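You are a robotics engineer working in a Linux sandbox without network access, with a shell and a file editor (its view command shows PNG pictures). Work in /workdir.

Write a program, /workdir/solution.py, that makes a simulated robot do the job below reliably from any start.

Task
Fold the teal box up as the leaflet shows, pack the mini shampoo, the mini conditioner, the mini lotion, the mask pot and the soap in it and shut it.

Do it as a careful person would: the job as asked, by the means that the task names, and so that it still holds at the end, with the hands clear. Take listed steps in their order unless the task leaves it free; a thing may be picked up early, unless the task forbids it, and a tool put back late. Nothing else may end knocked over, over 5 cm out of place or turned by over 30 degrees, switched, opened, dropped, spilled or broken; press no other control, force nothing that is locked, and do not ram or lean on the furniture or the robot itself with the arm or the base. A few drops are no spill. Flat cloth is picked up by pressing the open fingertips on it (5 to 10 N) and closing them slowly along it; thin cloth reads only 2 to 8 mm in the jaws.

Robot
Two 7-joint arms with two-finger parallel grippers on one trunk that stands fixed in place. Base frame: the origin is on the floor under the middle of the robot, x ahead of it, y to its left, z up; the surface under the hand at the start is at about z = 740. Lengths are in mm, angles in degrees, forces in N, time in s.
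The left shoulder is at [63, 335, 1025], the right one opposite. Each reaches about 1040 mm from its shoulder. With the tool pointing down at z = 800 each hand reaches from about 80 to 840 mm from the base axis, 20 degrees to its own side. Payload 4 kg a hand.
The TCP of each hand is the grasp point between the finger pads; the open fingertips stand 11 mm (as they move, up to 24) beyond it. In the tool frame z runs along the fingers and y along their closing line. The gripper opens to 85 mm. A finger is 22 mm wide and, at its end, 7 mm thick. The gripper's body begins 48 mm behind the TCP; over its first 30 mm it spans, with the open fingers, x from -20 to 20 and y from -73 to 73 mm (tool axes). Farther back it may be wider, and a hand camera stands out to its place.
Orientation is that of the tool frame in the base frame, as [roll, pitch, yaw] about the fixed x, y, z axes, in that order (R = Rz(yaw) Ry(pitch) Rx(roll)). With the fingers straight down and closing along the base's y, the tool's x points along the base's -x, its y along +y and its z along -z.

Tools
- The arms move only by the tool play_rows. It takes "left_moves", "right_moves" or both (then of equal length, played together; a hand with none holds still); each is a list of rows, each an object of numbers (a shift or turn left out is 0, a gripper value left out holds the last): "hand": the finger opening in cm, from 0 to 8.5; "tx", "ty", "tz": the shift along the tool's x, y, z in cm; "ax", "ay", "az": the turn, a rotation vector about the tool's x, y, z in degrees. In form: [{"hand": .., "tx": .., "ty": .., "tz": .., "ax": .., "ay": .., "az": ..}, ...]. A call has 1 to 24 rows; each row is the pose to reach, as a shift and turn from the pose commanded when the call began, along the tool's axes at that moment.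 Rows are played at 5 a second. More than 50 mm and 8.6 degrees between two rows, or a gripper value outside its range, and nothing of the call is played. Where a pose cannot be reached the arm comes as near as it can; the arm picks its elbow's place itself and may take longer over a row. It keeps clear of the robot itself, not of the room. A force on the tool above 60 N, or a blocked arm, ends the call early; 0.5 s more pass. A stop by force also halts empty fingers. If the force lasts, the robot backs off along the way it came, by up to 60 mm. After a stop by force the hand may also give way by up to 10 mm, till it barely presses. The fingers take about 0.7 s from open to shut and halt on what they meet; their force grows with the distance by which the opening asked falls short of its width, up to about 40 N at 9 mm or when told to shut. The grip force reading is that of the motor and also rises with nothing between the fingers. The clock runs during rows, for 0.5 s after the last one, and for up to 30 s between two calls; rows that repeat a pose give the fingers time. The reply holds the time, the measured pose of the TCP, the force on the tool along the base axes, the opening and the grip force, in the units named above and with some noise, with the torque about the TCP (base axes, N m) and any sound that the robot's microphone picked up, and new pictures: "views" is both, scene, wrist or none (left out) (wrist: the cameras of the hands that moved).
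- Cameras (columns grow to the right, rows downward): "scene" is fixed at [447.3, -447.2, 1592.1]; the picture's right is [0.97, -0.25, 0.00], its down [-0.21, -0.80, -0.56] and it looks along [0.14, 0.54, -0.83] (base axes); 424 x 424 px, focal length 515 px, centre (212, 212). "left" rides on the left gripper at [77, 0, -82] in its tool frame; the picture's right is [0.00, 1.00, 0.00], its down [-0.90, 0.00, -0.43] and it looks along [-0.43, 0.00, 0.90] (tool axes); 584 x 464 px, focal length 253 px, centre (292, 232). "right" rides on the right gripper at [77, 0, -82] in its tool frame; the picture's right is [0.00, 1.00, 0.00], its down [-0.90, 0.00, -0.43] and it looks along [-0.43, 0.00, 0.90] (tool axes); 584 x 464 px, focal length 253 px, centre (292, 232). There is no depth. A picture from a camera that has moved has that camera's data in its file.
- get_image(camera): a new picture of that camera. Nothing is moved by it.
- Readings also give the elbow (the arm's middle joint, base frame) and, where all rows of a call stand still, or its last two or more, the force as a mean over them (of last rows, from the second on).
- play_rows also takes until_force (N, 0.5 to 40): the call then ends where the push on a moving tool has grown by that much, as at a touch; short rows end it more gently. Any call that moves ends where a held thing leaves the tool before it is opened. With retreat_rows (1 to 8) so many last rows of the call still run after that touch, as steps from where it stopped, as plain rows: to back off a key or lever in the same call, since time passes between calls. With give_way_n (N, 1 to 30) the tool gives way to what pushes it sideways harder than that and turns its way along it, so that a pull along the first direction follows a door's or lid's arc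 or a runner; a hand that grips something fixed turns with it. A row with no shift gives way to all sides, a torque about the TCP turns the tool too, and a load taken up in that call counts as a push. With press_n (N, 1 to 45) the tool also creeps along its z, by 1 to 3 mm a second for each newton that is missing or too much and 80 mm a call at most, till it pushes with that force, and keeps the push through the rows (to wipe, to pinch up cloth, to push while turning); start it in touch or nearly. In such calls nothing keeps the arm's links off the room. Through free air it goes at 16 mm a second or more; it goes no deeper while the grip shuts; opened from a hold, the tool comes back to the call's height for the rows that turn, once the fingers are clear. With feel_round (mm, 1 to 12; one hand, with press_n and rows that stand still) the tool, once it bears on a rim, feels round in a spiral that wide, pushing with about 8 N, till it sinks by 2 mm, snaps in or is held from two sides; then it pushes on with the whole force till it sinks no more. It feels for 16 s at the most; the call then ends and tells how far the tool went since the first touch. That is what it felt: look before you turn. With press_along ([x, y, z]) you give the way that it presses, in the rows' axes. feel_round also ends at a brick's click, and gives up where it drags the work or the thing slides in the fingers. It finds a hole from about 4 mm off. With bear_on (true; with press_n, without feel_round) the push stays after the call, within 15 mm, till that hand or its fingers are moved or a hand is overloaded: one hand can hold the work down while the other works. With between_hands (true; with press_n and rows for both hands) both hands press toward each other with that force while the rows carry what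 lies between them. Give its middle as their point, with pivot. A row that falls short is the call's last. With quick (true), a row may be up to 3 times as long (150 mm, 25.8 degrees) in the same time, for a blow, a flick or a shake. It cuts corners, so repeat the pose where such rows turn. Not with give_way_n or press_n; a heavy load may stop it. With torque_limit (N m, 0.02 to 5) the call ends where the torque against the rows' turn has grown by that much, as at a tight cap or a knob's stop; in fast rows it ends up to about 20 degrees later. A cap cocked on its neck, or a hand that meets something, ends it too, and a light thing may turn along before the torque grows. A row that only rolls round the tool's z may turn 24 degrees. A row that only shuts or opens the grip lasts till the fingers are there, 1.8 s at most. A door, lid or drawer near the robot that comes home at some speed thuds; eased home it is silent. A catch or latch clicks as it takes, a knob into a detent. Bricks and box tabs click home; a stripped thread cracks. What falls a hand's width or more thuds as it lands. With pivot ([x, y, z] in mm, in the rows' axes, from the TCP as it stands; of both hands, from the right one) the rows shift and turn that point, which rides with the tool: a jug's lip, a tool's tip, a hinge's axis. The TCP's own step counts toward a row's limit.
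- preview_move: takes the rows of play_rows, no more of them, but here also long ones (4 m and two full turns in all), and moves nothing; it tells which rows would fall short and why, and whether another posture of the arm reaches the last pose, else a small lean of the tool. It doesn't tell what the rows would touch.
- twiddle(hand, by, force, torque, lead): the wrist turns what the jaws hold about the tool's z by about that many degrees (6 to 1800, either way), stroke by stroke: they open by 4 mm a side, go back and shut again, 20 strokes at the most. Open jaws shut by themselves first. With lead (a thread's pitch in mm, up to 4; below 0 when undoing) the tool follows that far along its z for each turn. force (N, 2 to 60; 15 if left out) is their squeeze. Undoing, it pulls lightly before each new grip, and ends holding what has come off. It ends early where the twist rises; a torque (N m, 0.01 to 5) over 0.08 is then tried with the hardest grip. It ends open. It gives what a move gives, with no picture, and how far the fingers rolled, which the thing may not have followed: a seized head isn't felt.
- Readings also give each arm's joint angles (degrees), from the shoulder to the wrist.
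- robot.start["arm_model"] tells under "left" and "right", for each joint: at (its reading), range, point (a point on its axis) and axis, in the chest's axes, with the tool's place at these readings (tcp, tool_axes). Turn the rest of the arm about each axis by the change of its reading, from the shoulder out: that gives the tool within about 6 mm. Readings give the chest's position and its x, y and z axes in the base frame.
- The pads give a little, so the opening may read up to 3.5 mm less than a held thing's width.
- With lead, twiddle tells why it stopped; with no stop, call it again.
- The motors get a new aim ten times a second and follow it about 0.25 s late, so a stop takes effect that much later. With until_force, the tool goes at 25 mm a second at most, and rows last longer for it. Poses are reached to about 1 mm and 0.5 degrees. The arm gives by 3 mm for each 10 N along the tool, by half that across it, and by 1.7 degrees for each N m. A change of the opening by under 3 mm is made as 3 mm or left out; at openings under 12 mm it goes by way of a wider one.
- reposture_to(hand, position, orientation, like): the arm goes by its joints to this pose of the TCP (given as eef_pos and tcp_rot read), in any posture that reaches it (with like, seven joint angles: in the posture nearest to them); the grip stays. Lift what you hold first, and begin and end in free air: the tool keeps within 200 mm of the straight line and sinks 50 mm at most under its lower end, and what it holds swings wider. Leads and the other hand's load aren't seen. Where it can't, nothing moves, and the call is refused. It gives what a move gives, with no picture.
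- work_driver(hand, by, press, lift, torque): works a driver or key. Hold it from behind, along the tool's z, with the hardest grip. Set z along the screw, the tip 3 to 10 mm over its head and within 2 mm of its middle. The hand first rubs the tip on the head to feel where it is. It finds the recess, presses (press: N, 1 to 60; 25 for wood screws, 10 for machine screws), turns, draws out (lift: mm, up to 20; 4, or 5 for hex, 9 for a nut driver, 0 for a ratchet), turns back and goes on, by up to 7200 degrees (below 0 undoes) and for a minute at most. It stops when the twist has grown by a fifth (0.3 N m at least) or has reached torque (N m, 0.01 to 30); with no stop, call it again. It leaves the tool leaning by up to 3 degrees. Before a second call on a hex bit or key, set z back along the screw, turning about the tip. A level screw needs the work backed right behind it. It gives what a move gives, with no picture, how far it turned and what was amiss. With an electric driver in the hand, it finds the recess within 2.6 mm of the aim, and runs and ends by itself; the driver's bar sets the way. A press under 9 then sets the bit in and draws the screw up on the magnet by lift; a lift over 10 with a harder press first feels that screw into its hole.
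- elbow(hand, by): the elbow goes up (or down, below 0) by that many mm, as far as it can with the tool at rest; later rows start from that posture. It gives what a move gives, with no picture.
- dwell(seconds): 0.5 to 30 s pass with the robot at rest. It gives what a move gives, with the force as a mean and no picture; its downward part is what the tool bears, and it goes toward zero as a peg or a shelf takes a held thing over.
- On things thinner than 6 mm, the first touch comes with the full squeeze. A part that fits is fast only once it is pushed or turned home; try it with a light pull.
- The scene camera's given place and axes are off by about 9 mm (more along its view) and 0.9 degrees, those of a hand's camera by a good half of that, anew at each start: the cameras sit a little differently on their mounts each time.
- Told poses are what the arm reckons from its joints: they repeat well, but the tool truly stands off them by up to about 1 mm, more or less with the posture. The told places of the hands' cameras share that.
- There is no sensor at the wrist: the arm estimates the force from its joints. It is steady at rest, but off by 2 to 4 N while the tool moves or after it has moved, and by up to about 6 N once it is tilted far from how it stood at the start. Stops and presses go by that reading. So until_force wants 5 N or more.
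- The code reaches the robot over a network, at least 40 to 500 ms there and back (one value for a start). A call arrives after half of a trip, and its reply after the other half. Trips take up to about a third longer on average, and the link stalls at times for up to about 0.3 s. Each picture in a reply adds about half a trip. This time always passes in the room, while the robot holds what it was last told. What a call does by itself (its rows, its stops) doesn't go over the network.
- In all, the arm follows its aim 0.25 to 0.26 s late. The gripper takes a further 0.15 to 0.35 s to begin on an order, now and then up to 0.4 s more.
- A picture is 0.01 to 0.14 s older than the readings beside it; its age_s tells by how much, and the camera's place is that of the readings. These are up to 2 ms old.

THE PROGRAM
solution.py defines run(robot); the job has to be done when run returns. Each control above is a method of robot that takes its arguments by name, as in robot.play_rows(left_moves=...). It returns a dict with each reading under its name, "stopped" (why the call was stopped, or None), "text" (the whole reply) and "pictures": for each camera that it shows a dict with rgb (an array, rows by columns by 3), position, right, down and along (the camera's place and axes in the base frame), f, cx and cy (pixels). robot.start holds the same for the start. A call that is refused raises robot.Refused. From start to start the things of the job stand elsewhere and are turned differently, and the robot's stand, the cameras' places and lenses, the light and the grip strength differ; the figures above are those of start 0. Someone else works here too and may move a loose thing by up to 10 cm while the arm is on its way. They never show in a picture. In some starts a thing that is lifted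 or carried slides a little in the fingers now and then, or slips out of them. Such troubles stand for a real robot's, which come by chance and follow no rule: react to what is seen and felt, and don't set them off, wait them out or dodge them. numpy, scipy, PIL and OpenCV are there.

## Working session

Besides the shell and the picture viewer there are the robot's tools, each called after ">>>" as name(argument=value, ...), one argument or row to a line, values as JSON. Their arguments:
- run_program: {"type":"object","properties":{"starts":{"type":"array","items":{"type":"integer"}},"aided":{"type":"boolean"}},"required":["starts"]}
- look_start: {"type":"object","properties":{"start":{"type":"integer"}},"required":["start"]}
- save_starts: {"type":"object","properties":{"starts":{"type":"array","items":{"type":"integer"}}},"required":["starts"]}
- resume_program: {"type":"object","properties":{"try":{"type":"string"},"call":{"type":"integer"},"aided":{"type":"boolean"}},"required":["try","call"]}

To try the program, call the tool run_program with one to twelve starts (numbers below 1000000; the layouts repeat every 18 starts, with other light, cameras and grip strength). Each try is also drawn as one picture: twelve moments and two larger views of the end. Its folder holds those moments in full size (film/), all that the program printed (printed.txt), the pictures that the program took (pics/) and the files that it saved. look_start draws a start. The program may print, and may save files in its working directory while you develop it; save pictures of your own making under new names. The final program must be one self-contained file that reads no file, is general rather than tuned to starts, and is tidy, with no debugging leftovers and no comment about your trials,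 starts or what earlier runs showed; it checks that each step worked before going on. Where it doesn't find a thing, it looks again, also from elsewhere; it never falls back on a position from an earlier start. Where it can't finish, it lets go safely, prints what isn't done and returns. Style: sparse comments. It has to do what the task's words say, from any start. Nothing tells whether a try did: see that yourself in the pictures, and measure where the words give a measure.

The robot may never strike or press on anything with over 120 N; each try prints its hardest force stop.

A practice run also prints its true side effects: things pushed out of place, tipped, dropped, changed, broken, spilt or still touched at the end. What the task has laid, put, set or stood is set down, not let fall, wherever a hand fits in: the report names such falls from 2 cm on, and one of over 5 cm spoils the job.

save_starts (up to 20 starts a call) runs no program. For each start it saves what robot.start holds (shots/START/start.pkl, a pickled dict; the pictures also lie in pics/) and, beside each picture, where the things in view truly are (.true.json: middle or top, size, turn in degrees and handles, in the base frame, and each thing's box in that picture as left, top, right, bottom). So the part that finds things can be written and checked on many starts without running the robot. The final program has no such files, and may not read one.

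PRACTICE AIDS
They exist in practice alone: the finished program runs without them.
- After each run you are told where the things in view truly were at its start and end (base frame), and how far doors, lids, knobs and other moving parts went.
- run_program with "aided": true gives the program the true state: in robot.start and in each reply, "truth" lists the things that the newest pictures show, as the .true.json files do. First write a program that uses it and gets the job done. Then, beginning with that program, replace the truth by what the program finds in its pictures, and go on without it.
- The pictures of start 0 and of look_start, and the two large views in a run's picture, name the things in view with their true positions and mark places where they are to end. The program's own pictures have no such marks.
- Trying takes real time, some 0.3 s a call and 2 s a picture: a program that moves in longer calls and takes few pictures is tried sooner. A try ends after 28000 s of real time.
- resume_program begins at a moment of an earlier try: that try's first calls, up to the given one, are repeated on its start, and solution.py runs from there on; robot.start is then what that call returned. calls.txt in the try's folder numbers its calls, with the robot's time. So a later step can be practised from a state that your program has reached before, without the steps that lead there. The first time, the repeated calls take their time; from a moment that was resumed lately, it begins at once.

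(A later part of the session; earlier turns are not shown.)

View /workdir/pics/s0big.png

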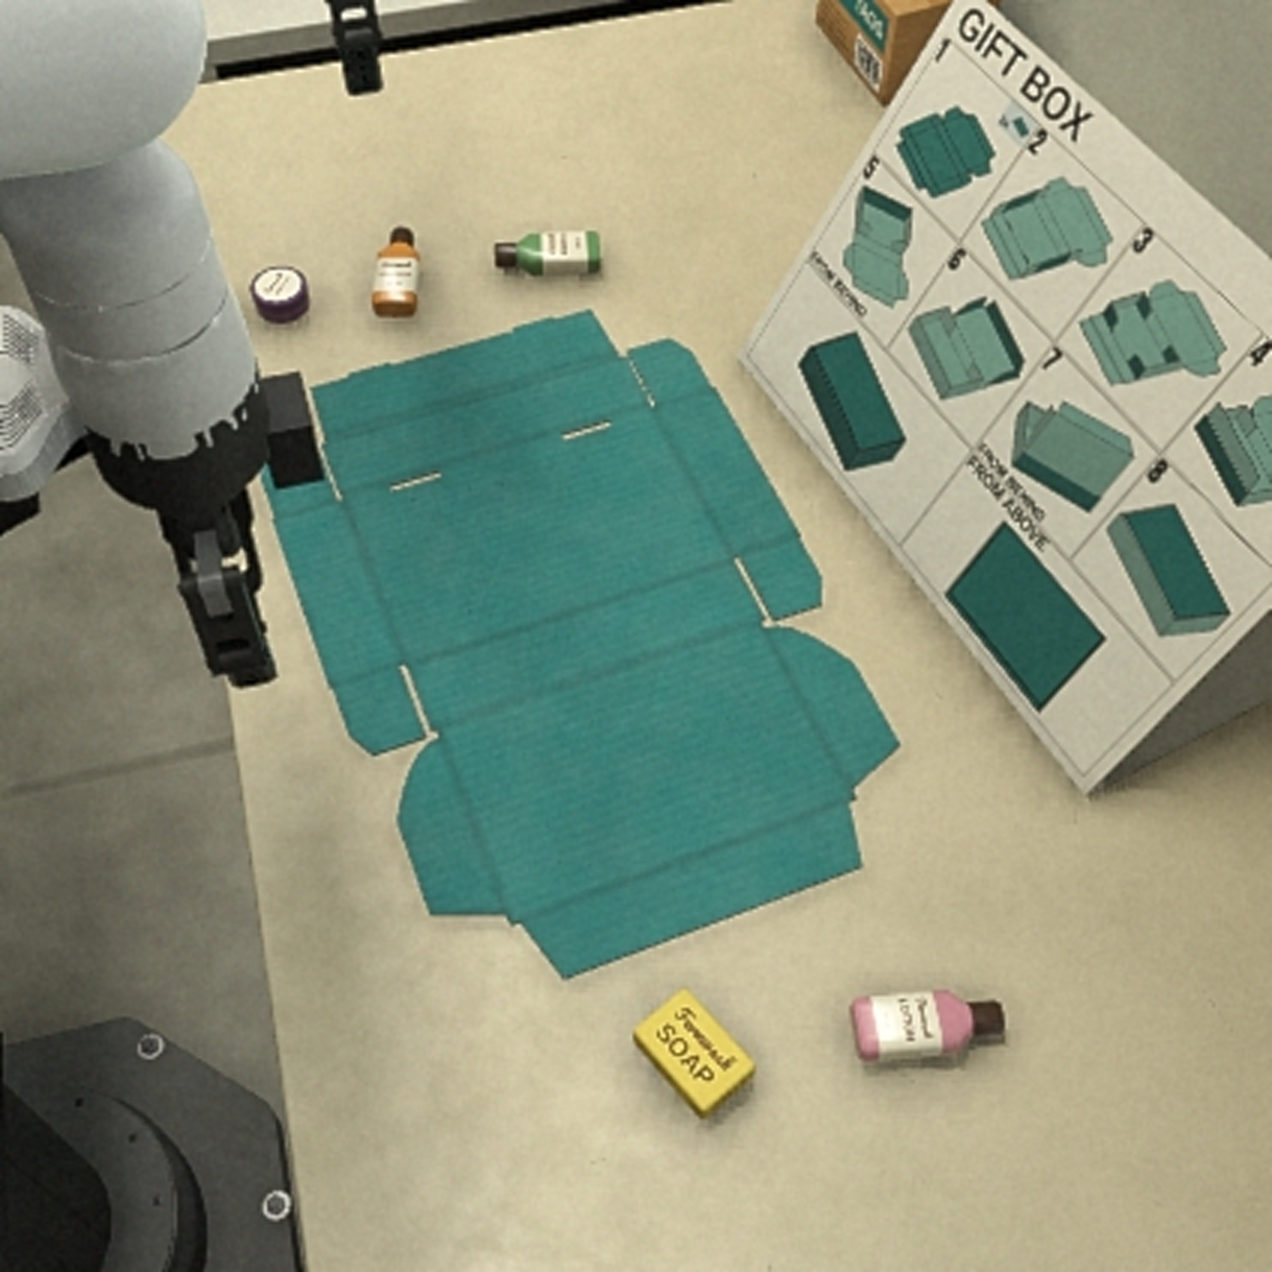

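View /workdir/pics/scenes0.png

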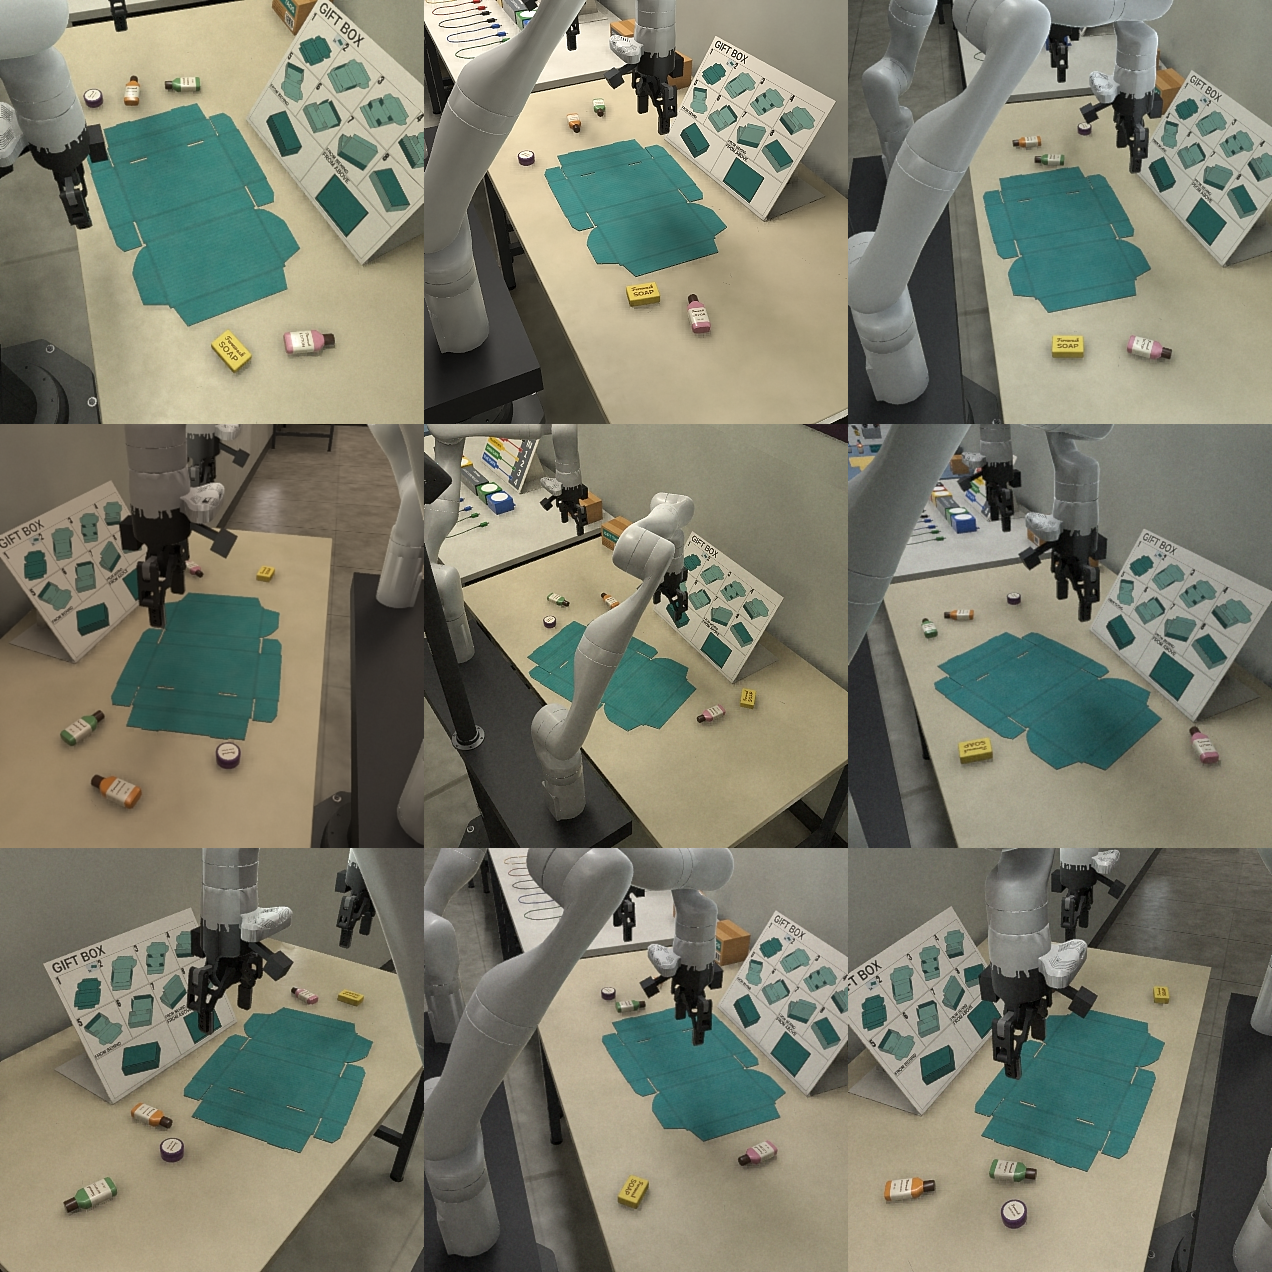

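View /workdir/pics/scenes1.png

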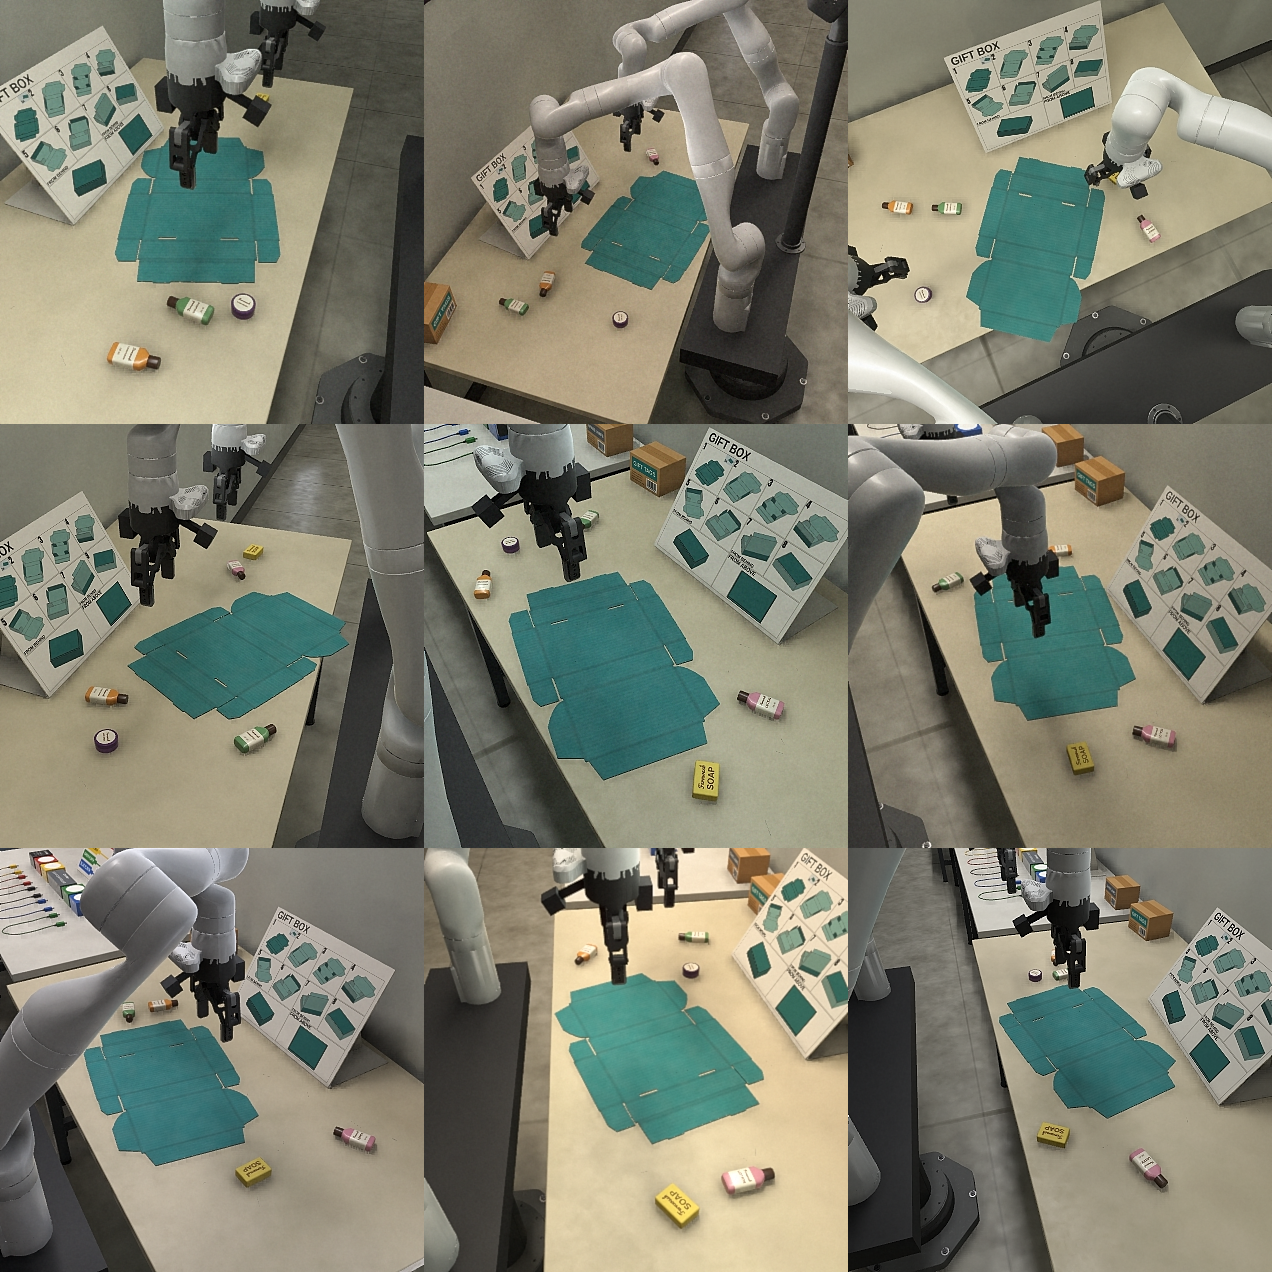

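```bash
cd /workdir; python3 -c "
import json,pickle
for i in range(18):
    T={}
    for c in ['scene','left','right']:
        d=json.load(open(f'shots/{i}/pics/000_{c}.true.json'))
        for x in d['things']: T[x['name']]=x
    s=pickle.load(open(f'shots/{i}/start.pkl','rb'))
    b=T['teal box']
    print(i,'box',b['centre'],b['size'],b['yaw'],'inside',T['teal box inside']['size'],'L',s['left_eef_pos'],'R',s['right_eef_pos'],s['chest position'])
    print('    ',[(k[:9],[int(v) for v in T[k]['centre']],int(T[k]['yaw'])) for k in T if 'teal' not in k])
    if i in (0,3,11): print('    ',[k for k in T if 'teal' in k]); print([ (k,T[k]['size']) for k in T if 'teal' not in k])
    print('    ', {c:(s['pictures'][c]['rgb'].shape,s['pictures'][c]['f']) for c in s['pictures']}, s['pictures']['scene']['position'])
"
```

```text
0 box [552.0, 200.0, 741.0] [233.0, 153.0, 3.0] -173.0 inside [206.0, 116.0] L [493.6, 386.4, 1016.6] R [375.8, 14.6, 982.6] [-0.0, -0.0, 1024.8]
     [('mini sham', [619, 455, 750], 78), ('mini cond', [503, 464, 750], -15), ('mini loti', [685, -203, 750], -99), ('mask pot', [412, 461, 751], 54), ('soap', [554, -186, 750], -64)]
     ['teal box', 'teal box inside', 'teal box right lid wing', 'teal box right back ear', 'teal box inner wall', 'teal box wall top', 'teal box front wall', 'teal box right side', 'teal box right front ear', 'teal box lid', 'teal box back wall']
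[('mini shampoo', [34.0, 82.0, 21.0]), ('mini conditioner', [34.0, 82.0, 21.0]), ('mini lotion', [34.0, 82.0, 21.0]), ('mask pot', [43.0, 43.0, 22.0]), ('soap', [60.0, 40.0, 20.0])]
     {'scene': ((424, 424, 3), 514.8), 'right': ((464, 584, 3), 253.2), 'left': ((464, 584, 3), 253.2)} [ 447.3 -447.2 1592.1]
1 box [515.0, -22.0, 741.0] [233.0, 153.0, 3.0] 178.0 inside [206.0, 116.0] L [484.7, 245.9, 1020.4] R [504.6, -201.5, 1017.2] [0.1, -0.1, 1024.8]
     [('mini sham', [609, 354, 750], 163), ('mini cond', [510, 297, 750], 169), ('mini loti', [466, -476, 750], -17), ('mask pot', [331, 176, 751], 122), ('soap', [395, -389, 750], -13)]
     {'scene': ((424, 424, 3), 582.5), 'right': ((464, 584, 3), 253.2), 'left': ((464, 584, 3), 253.2)} [   40.2 -1097.1  1578. ]
2 box [426.0, 100.0, 741.0] [233.0, 153.0, 3.0] -177.0 inside [206.0, 116.0] L [491.1, 390.4, 983.2] R [534.1, -100.7, 1025.3] [0.1, 0.1, 1024.8]
     [('mini sham', [452, 327, 750], 76), ('mini cond', [404, 433, 750], 88), ('mini loti', [520, -354, 750], -120), ('mask pot', [585, 470, 751], 94), ('soap', [369, -317, 750], -12)]
     {'scene': ((424, 424, 3), 582.5), 'right': ((464, 584, 3), 253.2), 'left': ((464, 584, 3), 253.2)} [  231.2 -1020.8  1647. ]
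3 box [483.0, 66.0, 741.0] [233.0, 153.0, 3.0] -176.0 inside [206.0, 116.0] L [474.2, 265.5, 1030.7] R [527.1, -130.8, 1031.7] [0.0, 0.0, 1024.8]
     [('mini sham', [650, 284, 750], 154), ('mini cond', [540, 395, 750], -102), ('mini loti', [620, -359, 750], 45), ('mask pot', [378, 289, 751], 25), ('soap', [411, -378, 750], -98)]
     ['teal box', 'teal box inside', 'teal box lid', 'teal box inner wall', 'teal box wall top', 'teal box front wall', 'teal box lid flap', 'teal box back wall', 'teal box left lid wing', 'teal box left back ear', 'teal box right lid wing']
[('mini shampoo', [34.0, 82.0, 21.0]), ('mini conditioner', [34.0, 82.0, 21.0]), ('mini lotion', [34.0, 82.0, 21.0]), ('mask pot', [43.0, 43.0, 22.0]), ('soap', [60.0, 40.0, 20.0])]
     {'scene': ((424, 424, 3), 452.8), 'right': ((464, 584, 3), 253.2), 'left': ((464, 584, 3), 253.2)} [ 267.2  785.2 1363.6]
4 box [385.0, 49.0, 741.0] [233.0, 153.0, 3.0] -163.0 inside [206.0, 116.0] L [486.3, 307.7, 1067.1] R [531.8, -111.6, 994.0] [-0.0, -0.1, 1024.8]
     [('mini sham', [445, 373, 750], -159), ('mini cond', [589, 270, 750], 1), ('mini loti', [532, -327, 750], 83), ('mask pot', [362, 288, 751], -165), ('soap', [661, -344, 750], 39), ('leaflet', [774, -63, 873], -92)]
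     {'scene': ((424, 424, 3), 582.5), 'right': ((464, 584, 3), 253.2), 'left': ((464, 584, 3), 253.2)} [ -278.  -1075.4  2014.6]
5 box [477.0, -3.0, 741.0] [233.0, 153.0, 3.0] -157.0 inside [206.0, 116.0] L [523.9, 260.7, 1028.1] R [516.3, -171.2, 1005.7] [0.1, 0.1, 1024.8]
     [('mini sham', [318, 300, 750], 1), ('mini cond', [411, 337, 750], 69), ('mini loti', [709, -354, 750], -16), ('mask pot', [587, 371, 751], -88), ('soap', [308, -194, 750], 171)]
     {'scene': ((424, 424, 3), 469.9), 'right': ((464, 584, 3), 253.2), 'left': ((464, 584, 3), 253.2)} [ 186.5 -836.1 1389.1]
6 box [553.0, -66.0, 741.0] [233.0, 153.0, 3.0] -167.0 inside [206.0, 116.0] L [514.9, 173.5, 1026.6] R [516.8, -266.5, 1015.5] [-0.1, 0.1, 1024.6]
     [('mini sham', [615, 395, 750], -18), ('mini cond', [672, 193, 750], 98), ('mini loti', [701, -431, 750], -105), ('mask pot', [581, 236, 751], 105), ('soap', [594, -500, 750], 0)]
     {'scene': ((424, 424, 3), 499.9), 'right': ((464, 584, 3), 253.2), 'left': ((464, 584, 3), 253.2)} [ 130.9  679.2 1388.7]
7 box [602.0, 86.0, 741.0] [233.0, 153.0, 3.0] -174.0 inside [206.0, 116.0] L [510.7, 269.3, 1002.4] R [516.2, -171.2, 994.7] [-0.0, -0.1, 1024.9]
     [('mini sham', [544, 311, 750], -93), ('mini cond', [653, 415, 750], -55), ('mini loti', [623, -310, 750], 102), ('mask pot', [501, 393, 751], 110), ('soap', [357, -328, 750], -131)]
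     {'scene': ((424, 424, 3), 582.5), 'right': ((464, 584, 3), 253.2), 'left': ((464, 584, 3), 253.2)} [  150.4 -1034.9  1617.5]
8 box [466.0, 74.0, 741.0] [233.0, 153.0, 3.0] 177.0 inside [206.0, 116.0] L [454.2, 297.9, 1025.4] R [524.0, -143.9, 1007.7] [-0.1, 0.1, 1024.8]
     [('mini sham', [488, 313, 750], 100), ('mini cond', [642, 406, 750], 118), ('mini loti', [642, -330, 750], 2), ('mask pot', [451, 391, 751], 144), ('soap', [347, -370, 750], -76)]
     {'scene': ((424, 424, 3), 461.3), 'right': ((464, 584, 3), 253.2), 'left': ((464, 584, 3), 253.2)} [ 234.6  767.5 1447.2]
9 box [579.0, 30.0, 741.0] [233.0, 153.0, 3.0] -161.0 inside [206.0, 116.0] L [507.0, 195.6, 1013.4] R [496.8, -220.2, 973.1] [0.1, 0.1, 1024.8]
     [('mini sham', [506, 268, 750], -94), ('mini cond', [552, 385, 750], 96), ('mini loti', [751, -378, 750], -104), ('mask pot', [418, 234, 751], 169), ('soap', [587, -502, 750], 87)]
     {'scene': ((424, 424, 3), 437.1), 'right': ((464, 584, 3), 253.2), 'left': ((464, 584, 3), 253.2)} [ 304.4  688.2 1405.9]
10 box [371.0, 102.0, 741.0] [233.0, 153.0, 3.0] 171.0 inside [206.0, 116.0] L [512.9, 361.3, 1007.6] R [458.5, -37.8, 994.3] [0.1, -0.0, 1024.8]
     [('mini sham', [636, 476, 750], -95), ('mini cond', [581, 378, 750], 10), ('mini loti', [467, -278, 750], 34), ('mask pot', [338, 432, 751], -65), ('soap', [286, -272, 750], 126)]
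     {'scene': ((424, 424, 3), 582.5), 'right': ((464, 584, 3), 253.2), 'left': ((464, 584, 3), 253.2)} [ -27.6 1312.  2030.2]
11 box [548.0, 80.0, 741.0] [233.0, 153.0, 3.0] 54.0 inside [206.0, 116.0] L [490.5, 422.0, 1082.4] R [532.7, -106.3, 984.9] [-0.0, 0.1, 1024.7]
     [('mini sham', [696, 312, 750], -26), ('mini cond', [757, 440, 750], -31), ('mini loti', [409, -190, 750], -81), ('mask pot', [493, 453, 751], -177), ('soap', [592, -184, 750], 112)]
     ['teal box', 'teal box inside', 'teal box left front ear', 'teal box left side', 'teal box front wall', 'teal box wall top', 'teal box inner wall', 'teal box left back ear', 'teal box back wall', 'teal box right lid wing', 'teal box right back ear']
[('mini shampoo', [34.0, 82.0, 21.0]), ('mini conditioner', [34.0, 82.0, 21.0]), ('mini lotion', [34.0, 82.0, 21.0]), ('mask pot', [43.0, 43.0, 22.0]), ('soap', [60.0, 40.0, 20.0])]
     {'scene': ((424, 424, 3), 380.6), 'right': ((464, 584, 3), 253.2), 'left': ((464, 584, 3), 253.2)} [ 316.1  135.6 1830.6]
12 box [437.0, 0.0, 741.0] [233.0, 153.0, 3.0] 149.0 inside [206.0, 116.0] L [487.1, 241.5, 1043.9] R [500.4, -213.2, 998.0] [0.1, -0.0, 1024.8]
     [('mini sham', [307, 234, 750], 142), ('mini cond', [617, 217, 750], 96), ('mini loti', [511, -378, 750], 35), ('mask pot', [565, 330, 751], 119), ('soap', [495, -499, 750], -100)]
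     {'scene': ((424, 424, 3), 582.5), 'right': ((464, 584, 3), 253.2), 'left': ((464, 584, 3), 253.2)} [ 165.2  993.2 1516.5]
13 box [481.0, 81.0, 741.0] [233.0, 153.0, 3.0] 170.0 inside [206.0, 116.0] L [481.7, 429.9, 1028.4] R [375.2, -29.3, 1065.5] [0.3, -0.1, 1024.9]
     [('mini sham', [652, 458, 750], 122), ('mini cond', [334, 356, 750], -27), ('mini loti', [648, -232, 750], 31), ('mask pot', [442, 463, 751], 176), ('soap', [471, -303, 750], 49)]
     {'scene': ((424, 424, 3), 502.5), 'right': ((464, 584, 3), 253.2), 'left': ((464, 584, 3), 253.2)} [ 172.6 -575.4 1494.5]
14 box [645.0, 68.0, 741.0] [233.0, 153.0, 3.0] 167.0 inside [206.0, 116.0] L [486.3, 242.6, 1031.6] R [511.8, -184.8, 989.5] [0.1, -0.1, 1024.7]
     [('mini sham', [459, 281, 750], 106), ('mini cond', [774, 294, 750], 74), ('mini loti', [695, -360, 750], 49), ('mask pot', [620, 355, 751], 5), ('soap', [540, -349, 750], 80)]
     {'scene': ((424, 424, 3), 582.5), 'right': ((464, 584, 3), 253.2), 'left': ((464, 584, 3), 253.2)} [ 240.3 -933.3 1681.4]
15 box [467.0, 4.0, 741.0] [233.0, 153.0, 3.0] 171.0 inside [206.0, 116.0] L [509.2, 189.8, 1002.5] R [474.6, -265.4, 1015.4] [0.1, -0.0, 1024.8]
     [('mini sham', [490, 259, 750], 160), ('mini cond', [589, 248, 750], -102), ('mini loti', [713, -424, 750], 31), ('mask pot', [339, 216, 751], -103), ('soap', [482, -406, 750], -176)]
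     {'scene': ((424, 424, 3), 582.5), 'right': ((464, 584, 3), 253.2), 'left': ((464, 584, 3), 253.2)} [   43.1 -1067.9  1593.8]
16 box [461.0, 36.0, 741.0] [233.0, 153.0, 3.0] 18.0 inside [206.0, 116.0] L [500.4, 289.9, 983.8] R [373.0, -50.7, 1037.9] [0.1, 0.0, 1024.8]
     [('mini sham', [617, 510, 750], 77), ('mini cond', [316, 460, 750], 149), ('mini loti', [555, -266, 750], -82), ('mask pot', [578, 344, 751], 94), ('soap', [433, -300, 750], 125)]
     {'scene': ((424, 424, 3), 492.0), 'right': ((464, 584, 3), 253.2), 'left': ((464, 584, 3), 253.2)} [ 337.5 -694.1 1432. ]
17 box [587.0, 17.0, 741.0] [233.0, 153.0, 3.0] -166.0 inside [206.0, 116.0] L [481.6, 252.0, 1052.6] R [521.1, -153.6, 1022.1] [-0.0, -0.0, 1024.7]
     [('mini sham', [643, 267, 750], -81), ('mini cond', [639, 374, 750], 163), ('mini loti', [602, -453, 750], -162), ('mask pot', [546, 279, 751], 130), ('soap', [446, -328, 750], 148)]
     {'scene': ((424, 424, 3), 402.9), 'right': ((464, 584, 3), 253.2), 'left': ((464, 584, 3), 253.2)} [ 327.8 -804.9 1419.1]
```

>>> look_start(
  start=11,
)

```text
time: 0.0
left_eef_pos: [490.5, 422.0, 1082.4]
left_tcp_rot: [180.0, 0.0, -179.8]
left_force: [0.0, 0.0, 0.0]
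left_ft_torque: [0.0, 0.0, 0.0]
left_finger_gap: 85.1
left_grip_force: 0.1
left_joint angles: [21.4, 21.7, 50.7, 79.7, -16.7, 86.3, -151.8]
left_elbow: [211.9, 279.1, 1414.2]
right_eef_pos: [532.7, -106.3, 984.9]
right_tcp_rot: [180.0, 0.0, -179.9]
right_force: [0.0, 0.0, 0.0]
right_ft_torque: [0.0, 0.0, 0.0]
right_finger_gap: 85.1
right_grip_force: 0.0
right_joint angles: [7.5, 35.5, -32.1, 73.8, 18.5, 75.8, 140.8]
right_elbow: [300.2, -305.2, 1368.8]
chest position: [-0.0, 0.1, 1024.7]
chest axes: [[1.0, 0.0004, 0.0], [-0.0004, 1.0, 0.0], [0.0, 0.0, 1.0]]
pictures: runs/002_start11/pics/000_scene.png, runs/002_start11/pics/000_right.png, runs/002_start11/pics/000_left.png
```

```bash
cd /workdir; python3 -c "
import json,pickle,numpy as np
np.set_printoptions(precision=1,suppress=True)
from collections import defaultdict
P=defaultdict(list)
for i in range(18):
    T={}
    for c in ['scene','left','right']:
        d=json.load(open(f'shots/{i}/pics/000_{c}.true.json'))
        for x in d['things']: T[x['name']]=x
    b=T['teal box']; a=np.radians(b['yaw']); R=np.array([[np.cos(a),-np.sin(a),0],[np.sin(a),np.cos(a),0],[0,0,1]]); c=np.array(b['centre'])
    for k,v in T.items():
        if 'pivot' in v:
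            R2=R
            P[k].append(np.r_[R.T@(np.array(v['pivot'])-c),R.T@(np.array(v['centre'])-c),R.T@np.array(v['axis']),R.T@(np.array(v.get('handles',[c])[0])-c),v['shut_open']])
    if 'leaflet' in T: print(T['leaflet'])
    print([k for k in T if 'teal' not in k][5:])
for k in P: print(k,len(P[k]),np.mean(P[k],0))
"
python3 -c "
import cv2,numpy as np
for i in (11,):
  im=cv2.imread(f'/workdir/shots/{i}/pics/000_scene.png')
  cv2.imwrite('/workdir/pics/a.png',cv2.resize(im,None,fx=3,fy=3,interpolation=cv2.INTER_CUBIC))
"
```

```text
[]
[]
[]
[]
{'name': 'leaflet', 'centre': [774.0, -63.0, 873.0], 'size': [420.0, 193.0, 265.0], 'yaw': -92.0, 'tilt': 0, 'foot_top_z': [740.0, 1005.0], 'box': [138, 265, 515, 464]}
['leaflet']
[]
[]
[]
[]
[]
[]
[]
[]
[]
[]
[]
[]
[]
teal box right lid wing 13 [112.2 199.2   0.  131.7 202.2   0.   -0.   -1.    0.  147.3 214.3   0.
  90.    0. ]
teal box right back ear 11 [142.9  72.8   0.  142.5 101.3   0.    1.   -0.    0.  138.1 123.4   0.
  90.    0. ]
teal box inner wall 15 [  -0.  -134.5    0.     0.  -159.6    0.    -1.     0.     0.    -0.2
 -176.6    0.    90.     0. ]
teal box wall top 16 [  -0.  -127.7    0.    -0.1 -131.2    0.    -1.     0.     0.     0.
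    0.     0.    90.     0. ]
teal box front wall 12 [  -0.1  -76.4    0.     0.1 -102.5    0.    -1.     0.     0.     0.
    0.     0.    90.     0. ]
teal box right side 5 [116.6  -0.5   0.  142.3  -0.2   0.   -0.   -1.    0.    0.    0.    0.
  90.    0. ]
teal box right front ear 7 [ 142.9  -73.1    0.   142.2 -102.2    0.    -1.    -0.     0.   137.8
 -125.1    0.    90.     0. ]
teal box lid 17 [  0.1 127.5   0.    0.1 199.2   0.    1.    0.    0.    0.    0.    0.
  90.    0. ]
teal box back wall 18 [  0.   76.5   0.    0.2 102.4   0.    1.    0.    0.    0.    0.    0.
  90.    0. ]
teal box lid flap 16 [ -0.  270.6   0.    0.1 291.8   0.    1.    0.    0.    0.  305.7   0.
  90.    0. ]
teal box left lid wing 10 [-112.5  198.9    0.  -131.9  202.1    0.    -0.     1.     0.  -147.4
  214.1    0.    90.     0. ]
teal box left back ear 9 [-142.7   72.9    0.  -142.   101.7    0.     1.     0.     0.  -132.
  123.5    0.    90.     0. ]
teal box left front ear 7 [-142.7  -73.     0.  -142.  -102.4    0.    -1.    -0.     0.  -131.6
 -125.1    0.    90.     0. ]
teal box left side 5 [-116.4    0.3    0.  -141.9    0.4    0.    -0.     1.     0.     0.
    0.     0.    90.     0. ]
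```

View /workdir/pics/a.png

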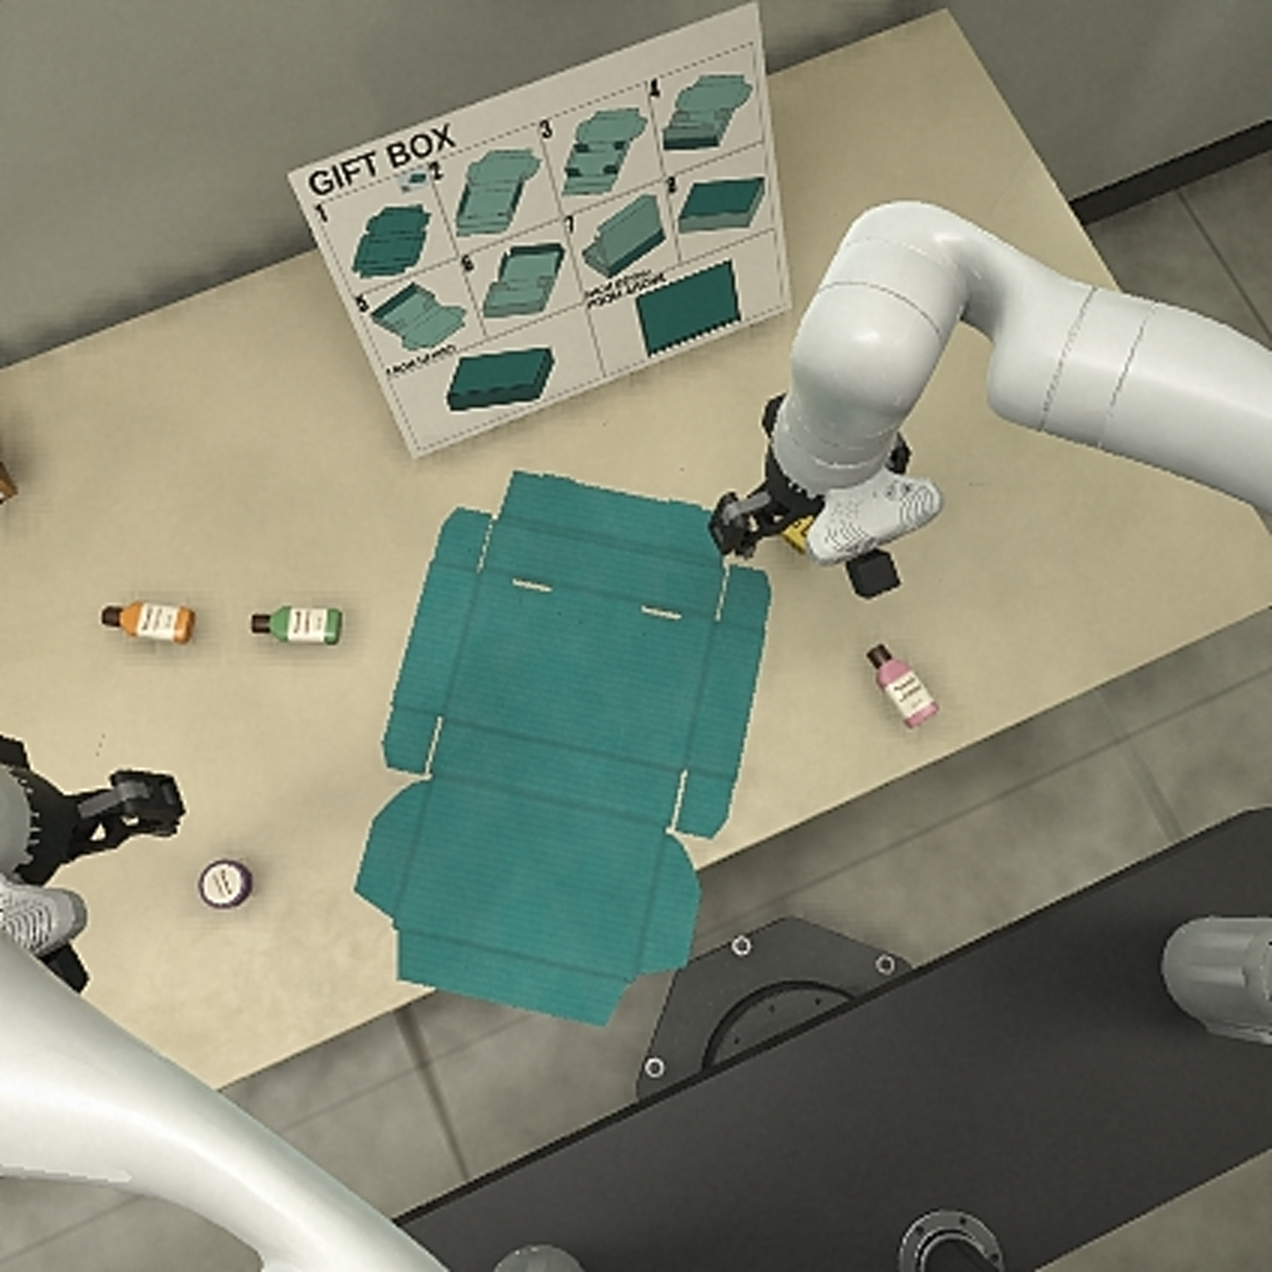

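```bash
mkdir -p /workdir/dev && cd /workdir/dev && cat > base0.py <<'EOF'
import numpy as np, cv2
from scipy.spatial.transform import Rotation as Rot
np.set_printoptions(precision=1, suppress=True, linewidth=200)
HANDS = ("left", "right")
def unit(v):
    v = np.asarray(v, float); return v / np.linalg.norm(v)
def frame(z, y):
    z = unit(z); y = np.asarray(y, float); y = unit(y - z * (y @ z))
    return np.column_stack([np.cross(y, z), y, z])
def rot(axis, deg):
    return Rot.from_rotvec(unit(axis) * np.radians(deg)).as_matrix()
def turn_between(a, b):
    return np.degrees(Rot.from_matrix(a.T @ b).as_rotvec())
class Arms:
    def __init__(s, robot):
        s.r = robot; s.last = robot.start; s.cmd = {}
        for h in HANDS: s.cmd[h] = s.pose(h)
    def pose(s, h):
        return np.array(s.last[h + "_eef_pos"], float), Rot.from_euler("xyz", s.last[h + "_tcp_rot"], degrees=True).as_matrix()
    def force(s, h): return np.array(s.last[h + "_force"])
    def play(s, left=None, right=None, step=40, ang=8, **kw):
        """ways: lists of (p, R, gap or None)"""
        ways = {h: w for h, w in (("left", left), ("right", right)) if w}
        n = max(len(w) for w in ways.values())
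        prev = {h: s.cmd[h] for h in ways}
        rows = {h: [] for h in ways}
        for i in range(n):
            k = 1
            tg = {}
            for h, w in ways.items():
                p, R, g = w[min(i, len(w) - 1)]
                p = prev[h][0] if p is None else np.asarray(p, float)
                R = prev[h][1] if R is None else R
                tg[h] = (p, R, g)
                k = max(k, np.ceil(np.linalg.norm(p - prev[h][0]) / step - 1e-6), np.ceil(np.linalg.norm(turn_between(prev[h][1], R)) / ang - 1e-6))
            for h in ways:
                p0, R0 = prev[h]; p, R, g = tg[h]; w = np.radians(turn_between(R0, R))
                for j in range(1, int(k) + 1):
                    rows[h].append((p0 + (p - p0) * j / k, R0 @ Rot.from_rotvec(w * j / k).as_matrix(), g))
                prev[h] = (p, R)
        total = len(next(iter(rows.values())))
        views = kw.pop("views", None)
        for a in range(0, total, 24):
            args = dict(kw)
            for h in ways:
                p0, R0 = s.cmd[h]; out = []
                for p, R, g in rows[h][a:a + 24]:
                    t = R0.T @ (p - p0) / 10; w = turn_between(R0, R)
                    row = dict(tx=t[0], ty=t[1], tz=t[2], ax=w[0], ay=w[1], az=w[2])
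                    if g is not None: row["hand"] = g / 10
                    out.append({k: round(float(v), 4) for k, v in row.items()})
                args[h + "_moves"] = out
            if views and a + 24 >= total: args["views"] = views
            s.last = s.r.play_rows(**args)
            for h in ways:
                s.cmd[h] = rows[h][a:a + 24][-1][:2]
            if s.last["stopped"] or "press_n" in kw or "give_way_n" in kw:
                for h in ways: s.cmd[h] = s.pose(h)
            if s.last["stopped"]:
                print("STOP", s.last["stopped"]); break
        return s.last
    def go(s, h, p=None, R=None, g=None, **kw):
        return s.play(**{h: [(p, R, g)]}, **kw)
    def show(s, tag, hs=HANDS):
        for h in hs:
            p, R = s.pose(h)
            print(tag, h, "t", s.last["time"], "p", p, "err", p - s.cmd[h][0], "aerr", turn_between(s.cmd[h][1], R), "F", s.force(h), "gap", s.last[h + "_finger_gap"], s.last[h + "_grip_force"])
DOWN = frame([0, 0, -1], [0, 1, 0])
EOF
cat > e1.py <<'EOF'
def run(robot):
    A = Arms(robot)
    print(robot.start.keys())
    for t in robot.start.get("truth", []): print(t)
    R = rot([0,1,0], -35) @ DOWN
    r = A.go("right", [640, 150, 960], R, 85, views="both"); print(r["text"]); A.show("a")
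    for y in (270,130,30):
        r = A.go("right", [740, y, 900], R, 85, views="both"); A.show("b")
    for t in r.get("truth", []): print(t)
EOF
cat base0.py e1.py > ../solution.py; python3 -c "import mujoco" ; python3 -c "import matplotlib"
```

```text
Traceback (most recent call last):
  File "<string>", line 1, in <module>
    import matplotlib
ModuleNotFoundError: No module named 'matplotlib'
```

>>> run_program(
  starts=[0],
  aided=true,
)

```text
start 0: the program ran to its end; ended at 11 s after 4 calls; force stops 0; side effects: none; picture: runs/003_start0/film.png
truly, at the start (base frame, mm): teal box middle [552.0, 200.0, 741.0], turned -173.0 degrees; mini shampoo middle [619.0, 455.0, 750.0], turned 78.0 degrees; teal box inside top [552.0, 198.0, 743.0], turned -173.0 degrees; mini conditioner middle [503.0, 464.0, 750.0], turned -15.0 degrees; mini lotion middle [685.0, -203.0, 750.0], turned -99.0 degrees; mask pot middle [412.0, 461.0, 751.0], turned 54.0 degrees; soap middle [554.0, -186.0, 750.0], turned -64.0 degrees; teal box right lid wing middle [446.0, -17.0, 741.0], turned to 0.0 degrees (shut 90.0, open 0.0); teal box right back ear middle [423.0, 82.0, 741.0], turned to 0.0 degrees (shut 90.0, open 0.0); teal box inner wall middle [532.0, 358.0, 741.0], turned to -0.0 degrees (shut 90.0, open 0.0); teal box wall top middle [536.0, 330.0, 741.0], turned to -0.0 degrees (shut 90.0, open 0.0); teal box front wall middle [539.0, 302.0, 741.0], turned to -0.0 degrees (shut 90.0, open 0.0); teal box right side middle [411.0, 183.0, 741.0], turned to 0.0 degrees (shut 90.0, open 0.0); teal box right front ear middle [398.0, 285.0, 741.0], turned to -0.0 degrees (shut 90.0, open 0.0); teal box lid middle [576.0, 2.0, 741.0],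 turned to 0.0 degrees (shut 90.0, open 0.0); teal box back wall middle [564.0, 99.0, 741.0], turned to -0.0 degrees (shut 90.0, open 0.0)
truly, at the end (base frame, mm): teal box middle [552.0, 200.0, 741.0], turned -173.0 degrees; mini shampoo middle [619.0, 455.0, 750.0], turned 78.0 degrees; teal box inside top [552.0, 198.0, 743.0], turned -173.0 degrees; mini conditioner middle [503.0, 464.0, 750.0], turned -15.0 degrees; mini lotion middle [685.0, -203.0, 750.0], turned -99.0 degrees; mask pot middle [412.0, 461.0, 751.0], turned 54.0 degrees; soap middle [554.0, -186.0, 750.0], turned -64.0 degrees; teal box left lid wing middle [707.0, 15.0, 741.0], turned to 0.0 degrees (shut 90.0, open 0.0); teal box lid middle [576.0, 2.0, 741.0], turned to 0.0 degrees (shut 90.0, open 0.0); teal box left back ear middle [705.0, 116.0, 741.0], turned to 0.0 degrees (shut 90.0, open 0.0); teal box lid flap middle [587.0, -90.0, 741.0], turned to 0.0 degrees (shut 90.0, open 0.0); leaflet middle [876.0, 136.0, 873.0], turned -76.0 degrees; teal box back wall middle [564.0, 99.0, 741.0], turned to -0.0 degrees (shut 90.0, open 0.0); teal box inner wall middle [532.0, 358.0, 741.0], turned to -0.0 degrees (shut 90.0, open 0.0); teal box wall top middle [536.0, 330.0, 741.0], turned to -0.0 degrees (shut 90.0, open 0.0); teal box front wall middle [539.0, 302.0, 741.0], turned to -0.0 degrees (shut 90.0, open 0.0)
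truly, parts that move: teal box right lid wing turns from 90 (shut) to 0 (open) degrees: 0 at the start, 0 to 0 on the way, 0 at the end; teal box right back ear turns from 90 (shut) to 0 (open) degrees: 0 at the start, 0 to 0 on the way, 0 at the end; teal box inner wall turns from 90 (shut) to 0 (open) degrees: -0 at the start, -0 to -0 on the way, -0 at the end; teal box wall top turns from 90 (shut) to 0 (open) degrees: -0 at the start, -0 to -0 on the way, -0 at the end; teal box front wall turns from 90 (shut) to 0 (open) degrees: -0 at the start, -0 to -0 on the way, -0 at the end; teal box right side turns from 90 (shut) to 0 (open) degrees: 0 at the start, 0 to 0 on the way, 0 at the end; teal box right front ear turns from 90 (shut) to 0 (open) degrees: -0 at the start, -0 to -0 on the way, -0 at the end; teal box lid turns from 90 (shut) to 0 (open) degrees: 0 at the start, 0 to 0 on the way, 0 at the end
hampoo', 'centre': [619.0, 455.0, 750.0], 'size': [34.0, 82.0, 21.0], 'yaw': 78.0, 'tilt': 0, 'foot_top_z': [740.0, 761.0]}
{'name': 'teal box inside', 'top': [552.0, 198.0, 743.0], 'size': [206.0, 116.0], 'yaw': -173.0}
{'name': 'mini conditioner', 'centre': [503.0, 464.0, 750.0], 'size': [34.0, 82.0, 21.0], 'yaw': -15.0, 'tilt': 0, 'foot_top_z': [740.0, 761.0]}
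{'name': 'mini lotion', 'centre': [685.0, -203.0, 750.0], 'size': [34.0, 82.0, 21.0], 'yaw': -99.0, 'tilt': 0, 'foot_top_z': [740.0, 761.0]}
{'name': 'mask pot', 'centre': [412.0, 461.0, 751.0], 'size': [43.0, 43.0, 22.0], 'yaw': 54.0, 'tilt': 0, 'foot_top_z': [740.0, 762.0]}
{'name': 'soap', 'centre': [554.0, -186.0, 750.0], 'size': [60.0, 40.0, 20.0], 'yaw': -64.0, 'tilt': 0, 'foot_top_z': [740.0, 760.0]}
{'name': 'teal box left lid wing', 'centre': [707.0, 15.0, 741.0], 'handles': [[724.0, 5.0, 741.0]], 'moves': 'turns', 'axis': [0.12, -0.99, 0.0], 'pivot': [687.0, 16.0, 741.0], 'now': 0.0, 'shut_open': [90.0, 0.0]}
{'name': 'teal box lid', 'centre': [576.0, 2.0, 741.0], 'moves': 'turns', 'axis': [-0.99, -0.12, 0.0], 'pivot': [567.0, 73.0, 741.0], 'now': 0.0, 'shut_open': [90.0, 0.0]}
{'name': 'teal box left back ear', 'centre': [705.0, 116.0, 741.0], 'handles': [[698.0, 93.0, 741.0]], 'moves': 'turns', 'axis': [-0.99, -0.12, 0.0], 'pivot': [702.0, 145.0, 741.0], 'now': 0.0, 'shut_open': [90.0, 0.0]}
{'name': 'teal box lid flap', 'centre': [587.0, -90.0, 741.0], 'handles': [[589.0, -103.0, 741.0]], 'moves': 'turns', 'axis': [-0.99, -0.12, 0.0], 'pivot': [585.0, -69.0, 741.0], 'now': 0.0, 'shut_open': [90.0, 0.0]}
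{'name': 'leaflet', 'centre': [876.0, 136.0, 873.0], 'size': [420.0, 193.0, 265.0], 'yaw': -76.0, 'tilt': 0, 'foot_top_z': [740.0, 1005.0]}
{'name': 'teal box back wall', 'centre': [564.0, 99.0, 741.0], 'moves': 'turns', 'axis': [-0.99, -0.12, 0.0], 'pivot': [561.0, 124.0, 741.0], 'now': -0.0, 'shut_open': [90.0, 0.0]}
{'name': 'teal box inner wall', 'centre': [532.0, 358.0, 741.0], 'handles': [[530.0, 375.0, 741.0]], 'moves': 'turns', 'axis': [0.99, 0.12, 0.0], 'pivot': [535.0, 333.0, 741.0], 'now': -0.0, 'shut_open': [90.0, 0.0]}
{'name': 'teal box wall top', 'centre': [536.0, 330.0, 741.0], 'moves': 'turns', 'axis': [0.99, 0.12, 0.0], 'pivot': [536.0, 327.0, 741.0], 'now': -0.0, 'shut_open': [90.0, 0.0]}
{'name': 'teal box front wall', 'centre': [539.0, 302.0, 741.0], 'moves': 'turns', 'axis': [0.99, 0.12, 0.0], 'pivot': [542.0, 276.0, 741.0], 'now': -0.0, 'shut_open': [90.0, 0.0]}
```

View /workdir/pics/a.png

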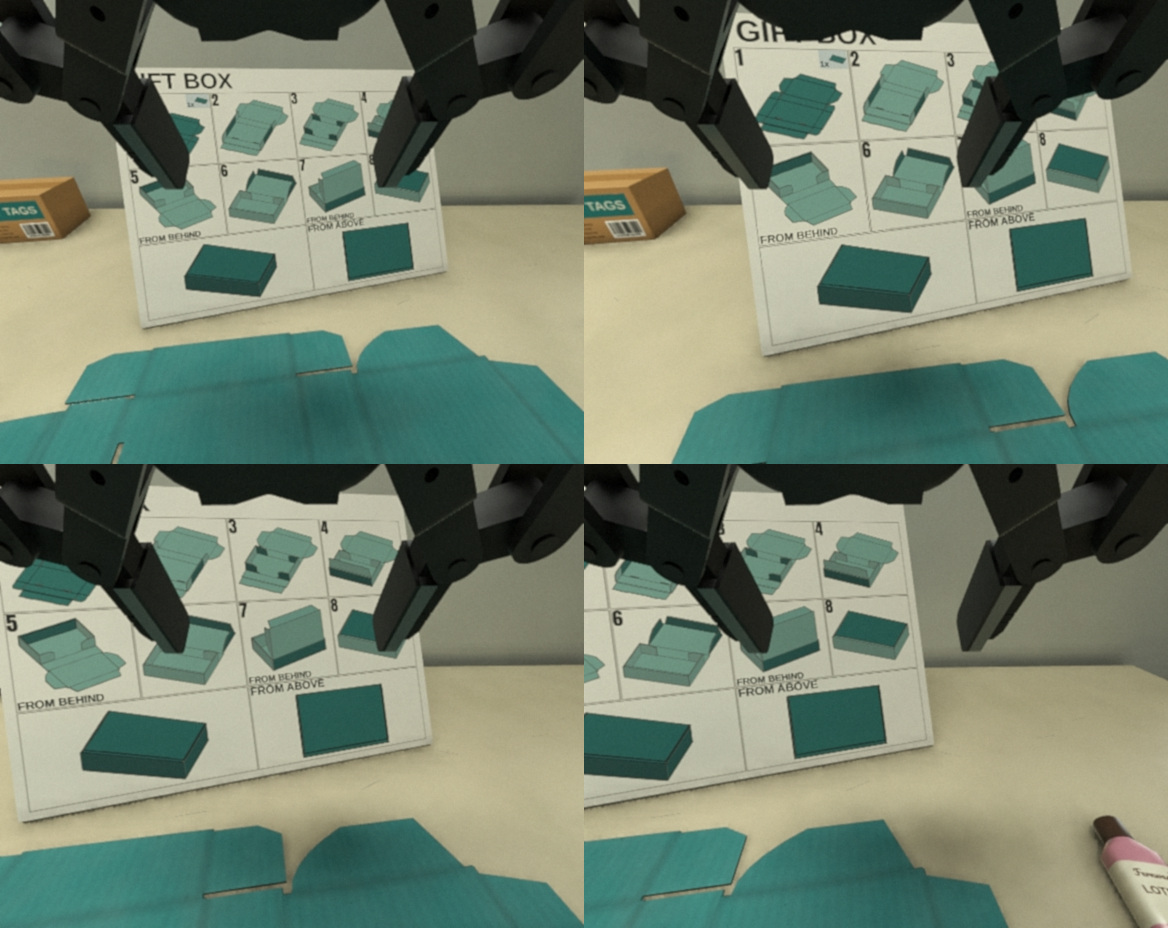

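```bash
cd /workdir/runs/003_start0; python3 -c "
import cv2,numpy as np,glob
a=cv2.imread('pics/002_right.png')[::-1,::-1][40:250,140:390]
b=cv2.imread('pics/003_right.png')[::-1,::-1][40:250,190:440]
c=cv2.imread('pics/004_right.png')[::-1,::-1][40:250,110:360]
d=cv2.imread('pics/003_right.png')[::-1,::-1][130:340,0:250]
f=lambda x:cv2.resize(x,None,fx=3,fy=3,interpolation=cv2.INTER_CUBIC)
cv2.imwrite('/workdir/pics/a.png',np.vstack([np.hstack([f(a),f(b)]),np.hstack([f(c),f(d)])]))
"

```

```text
(no output)
```

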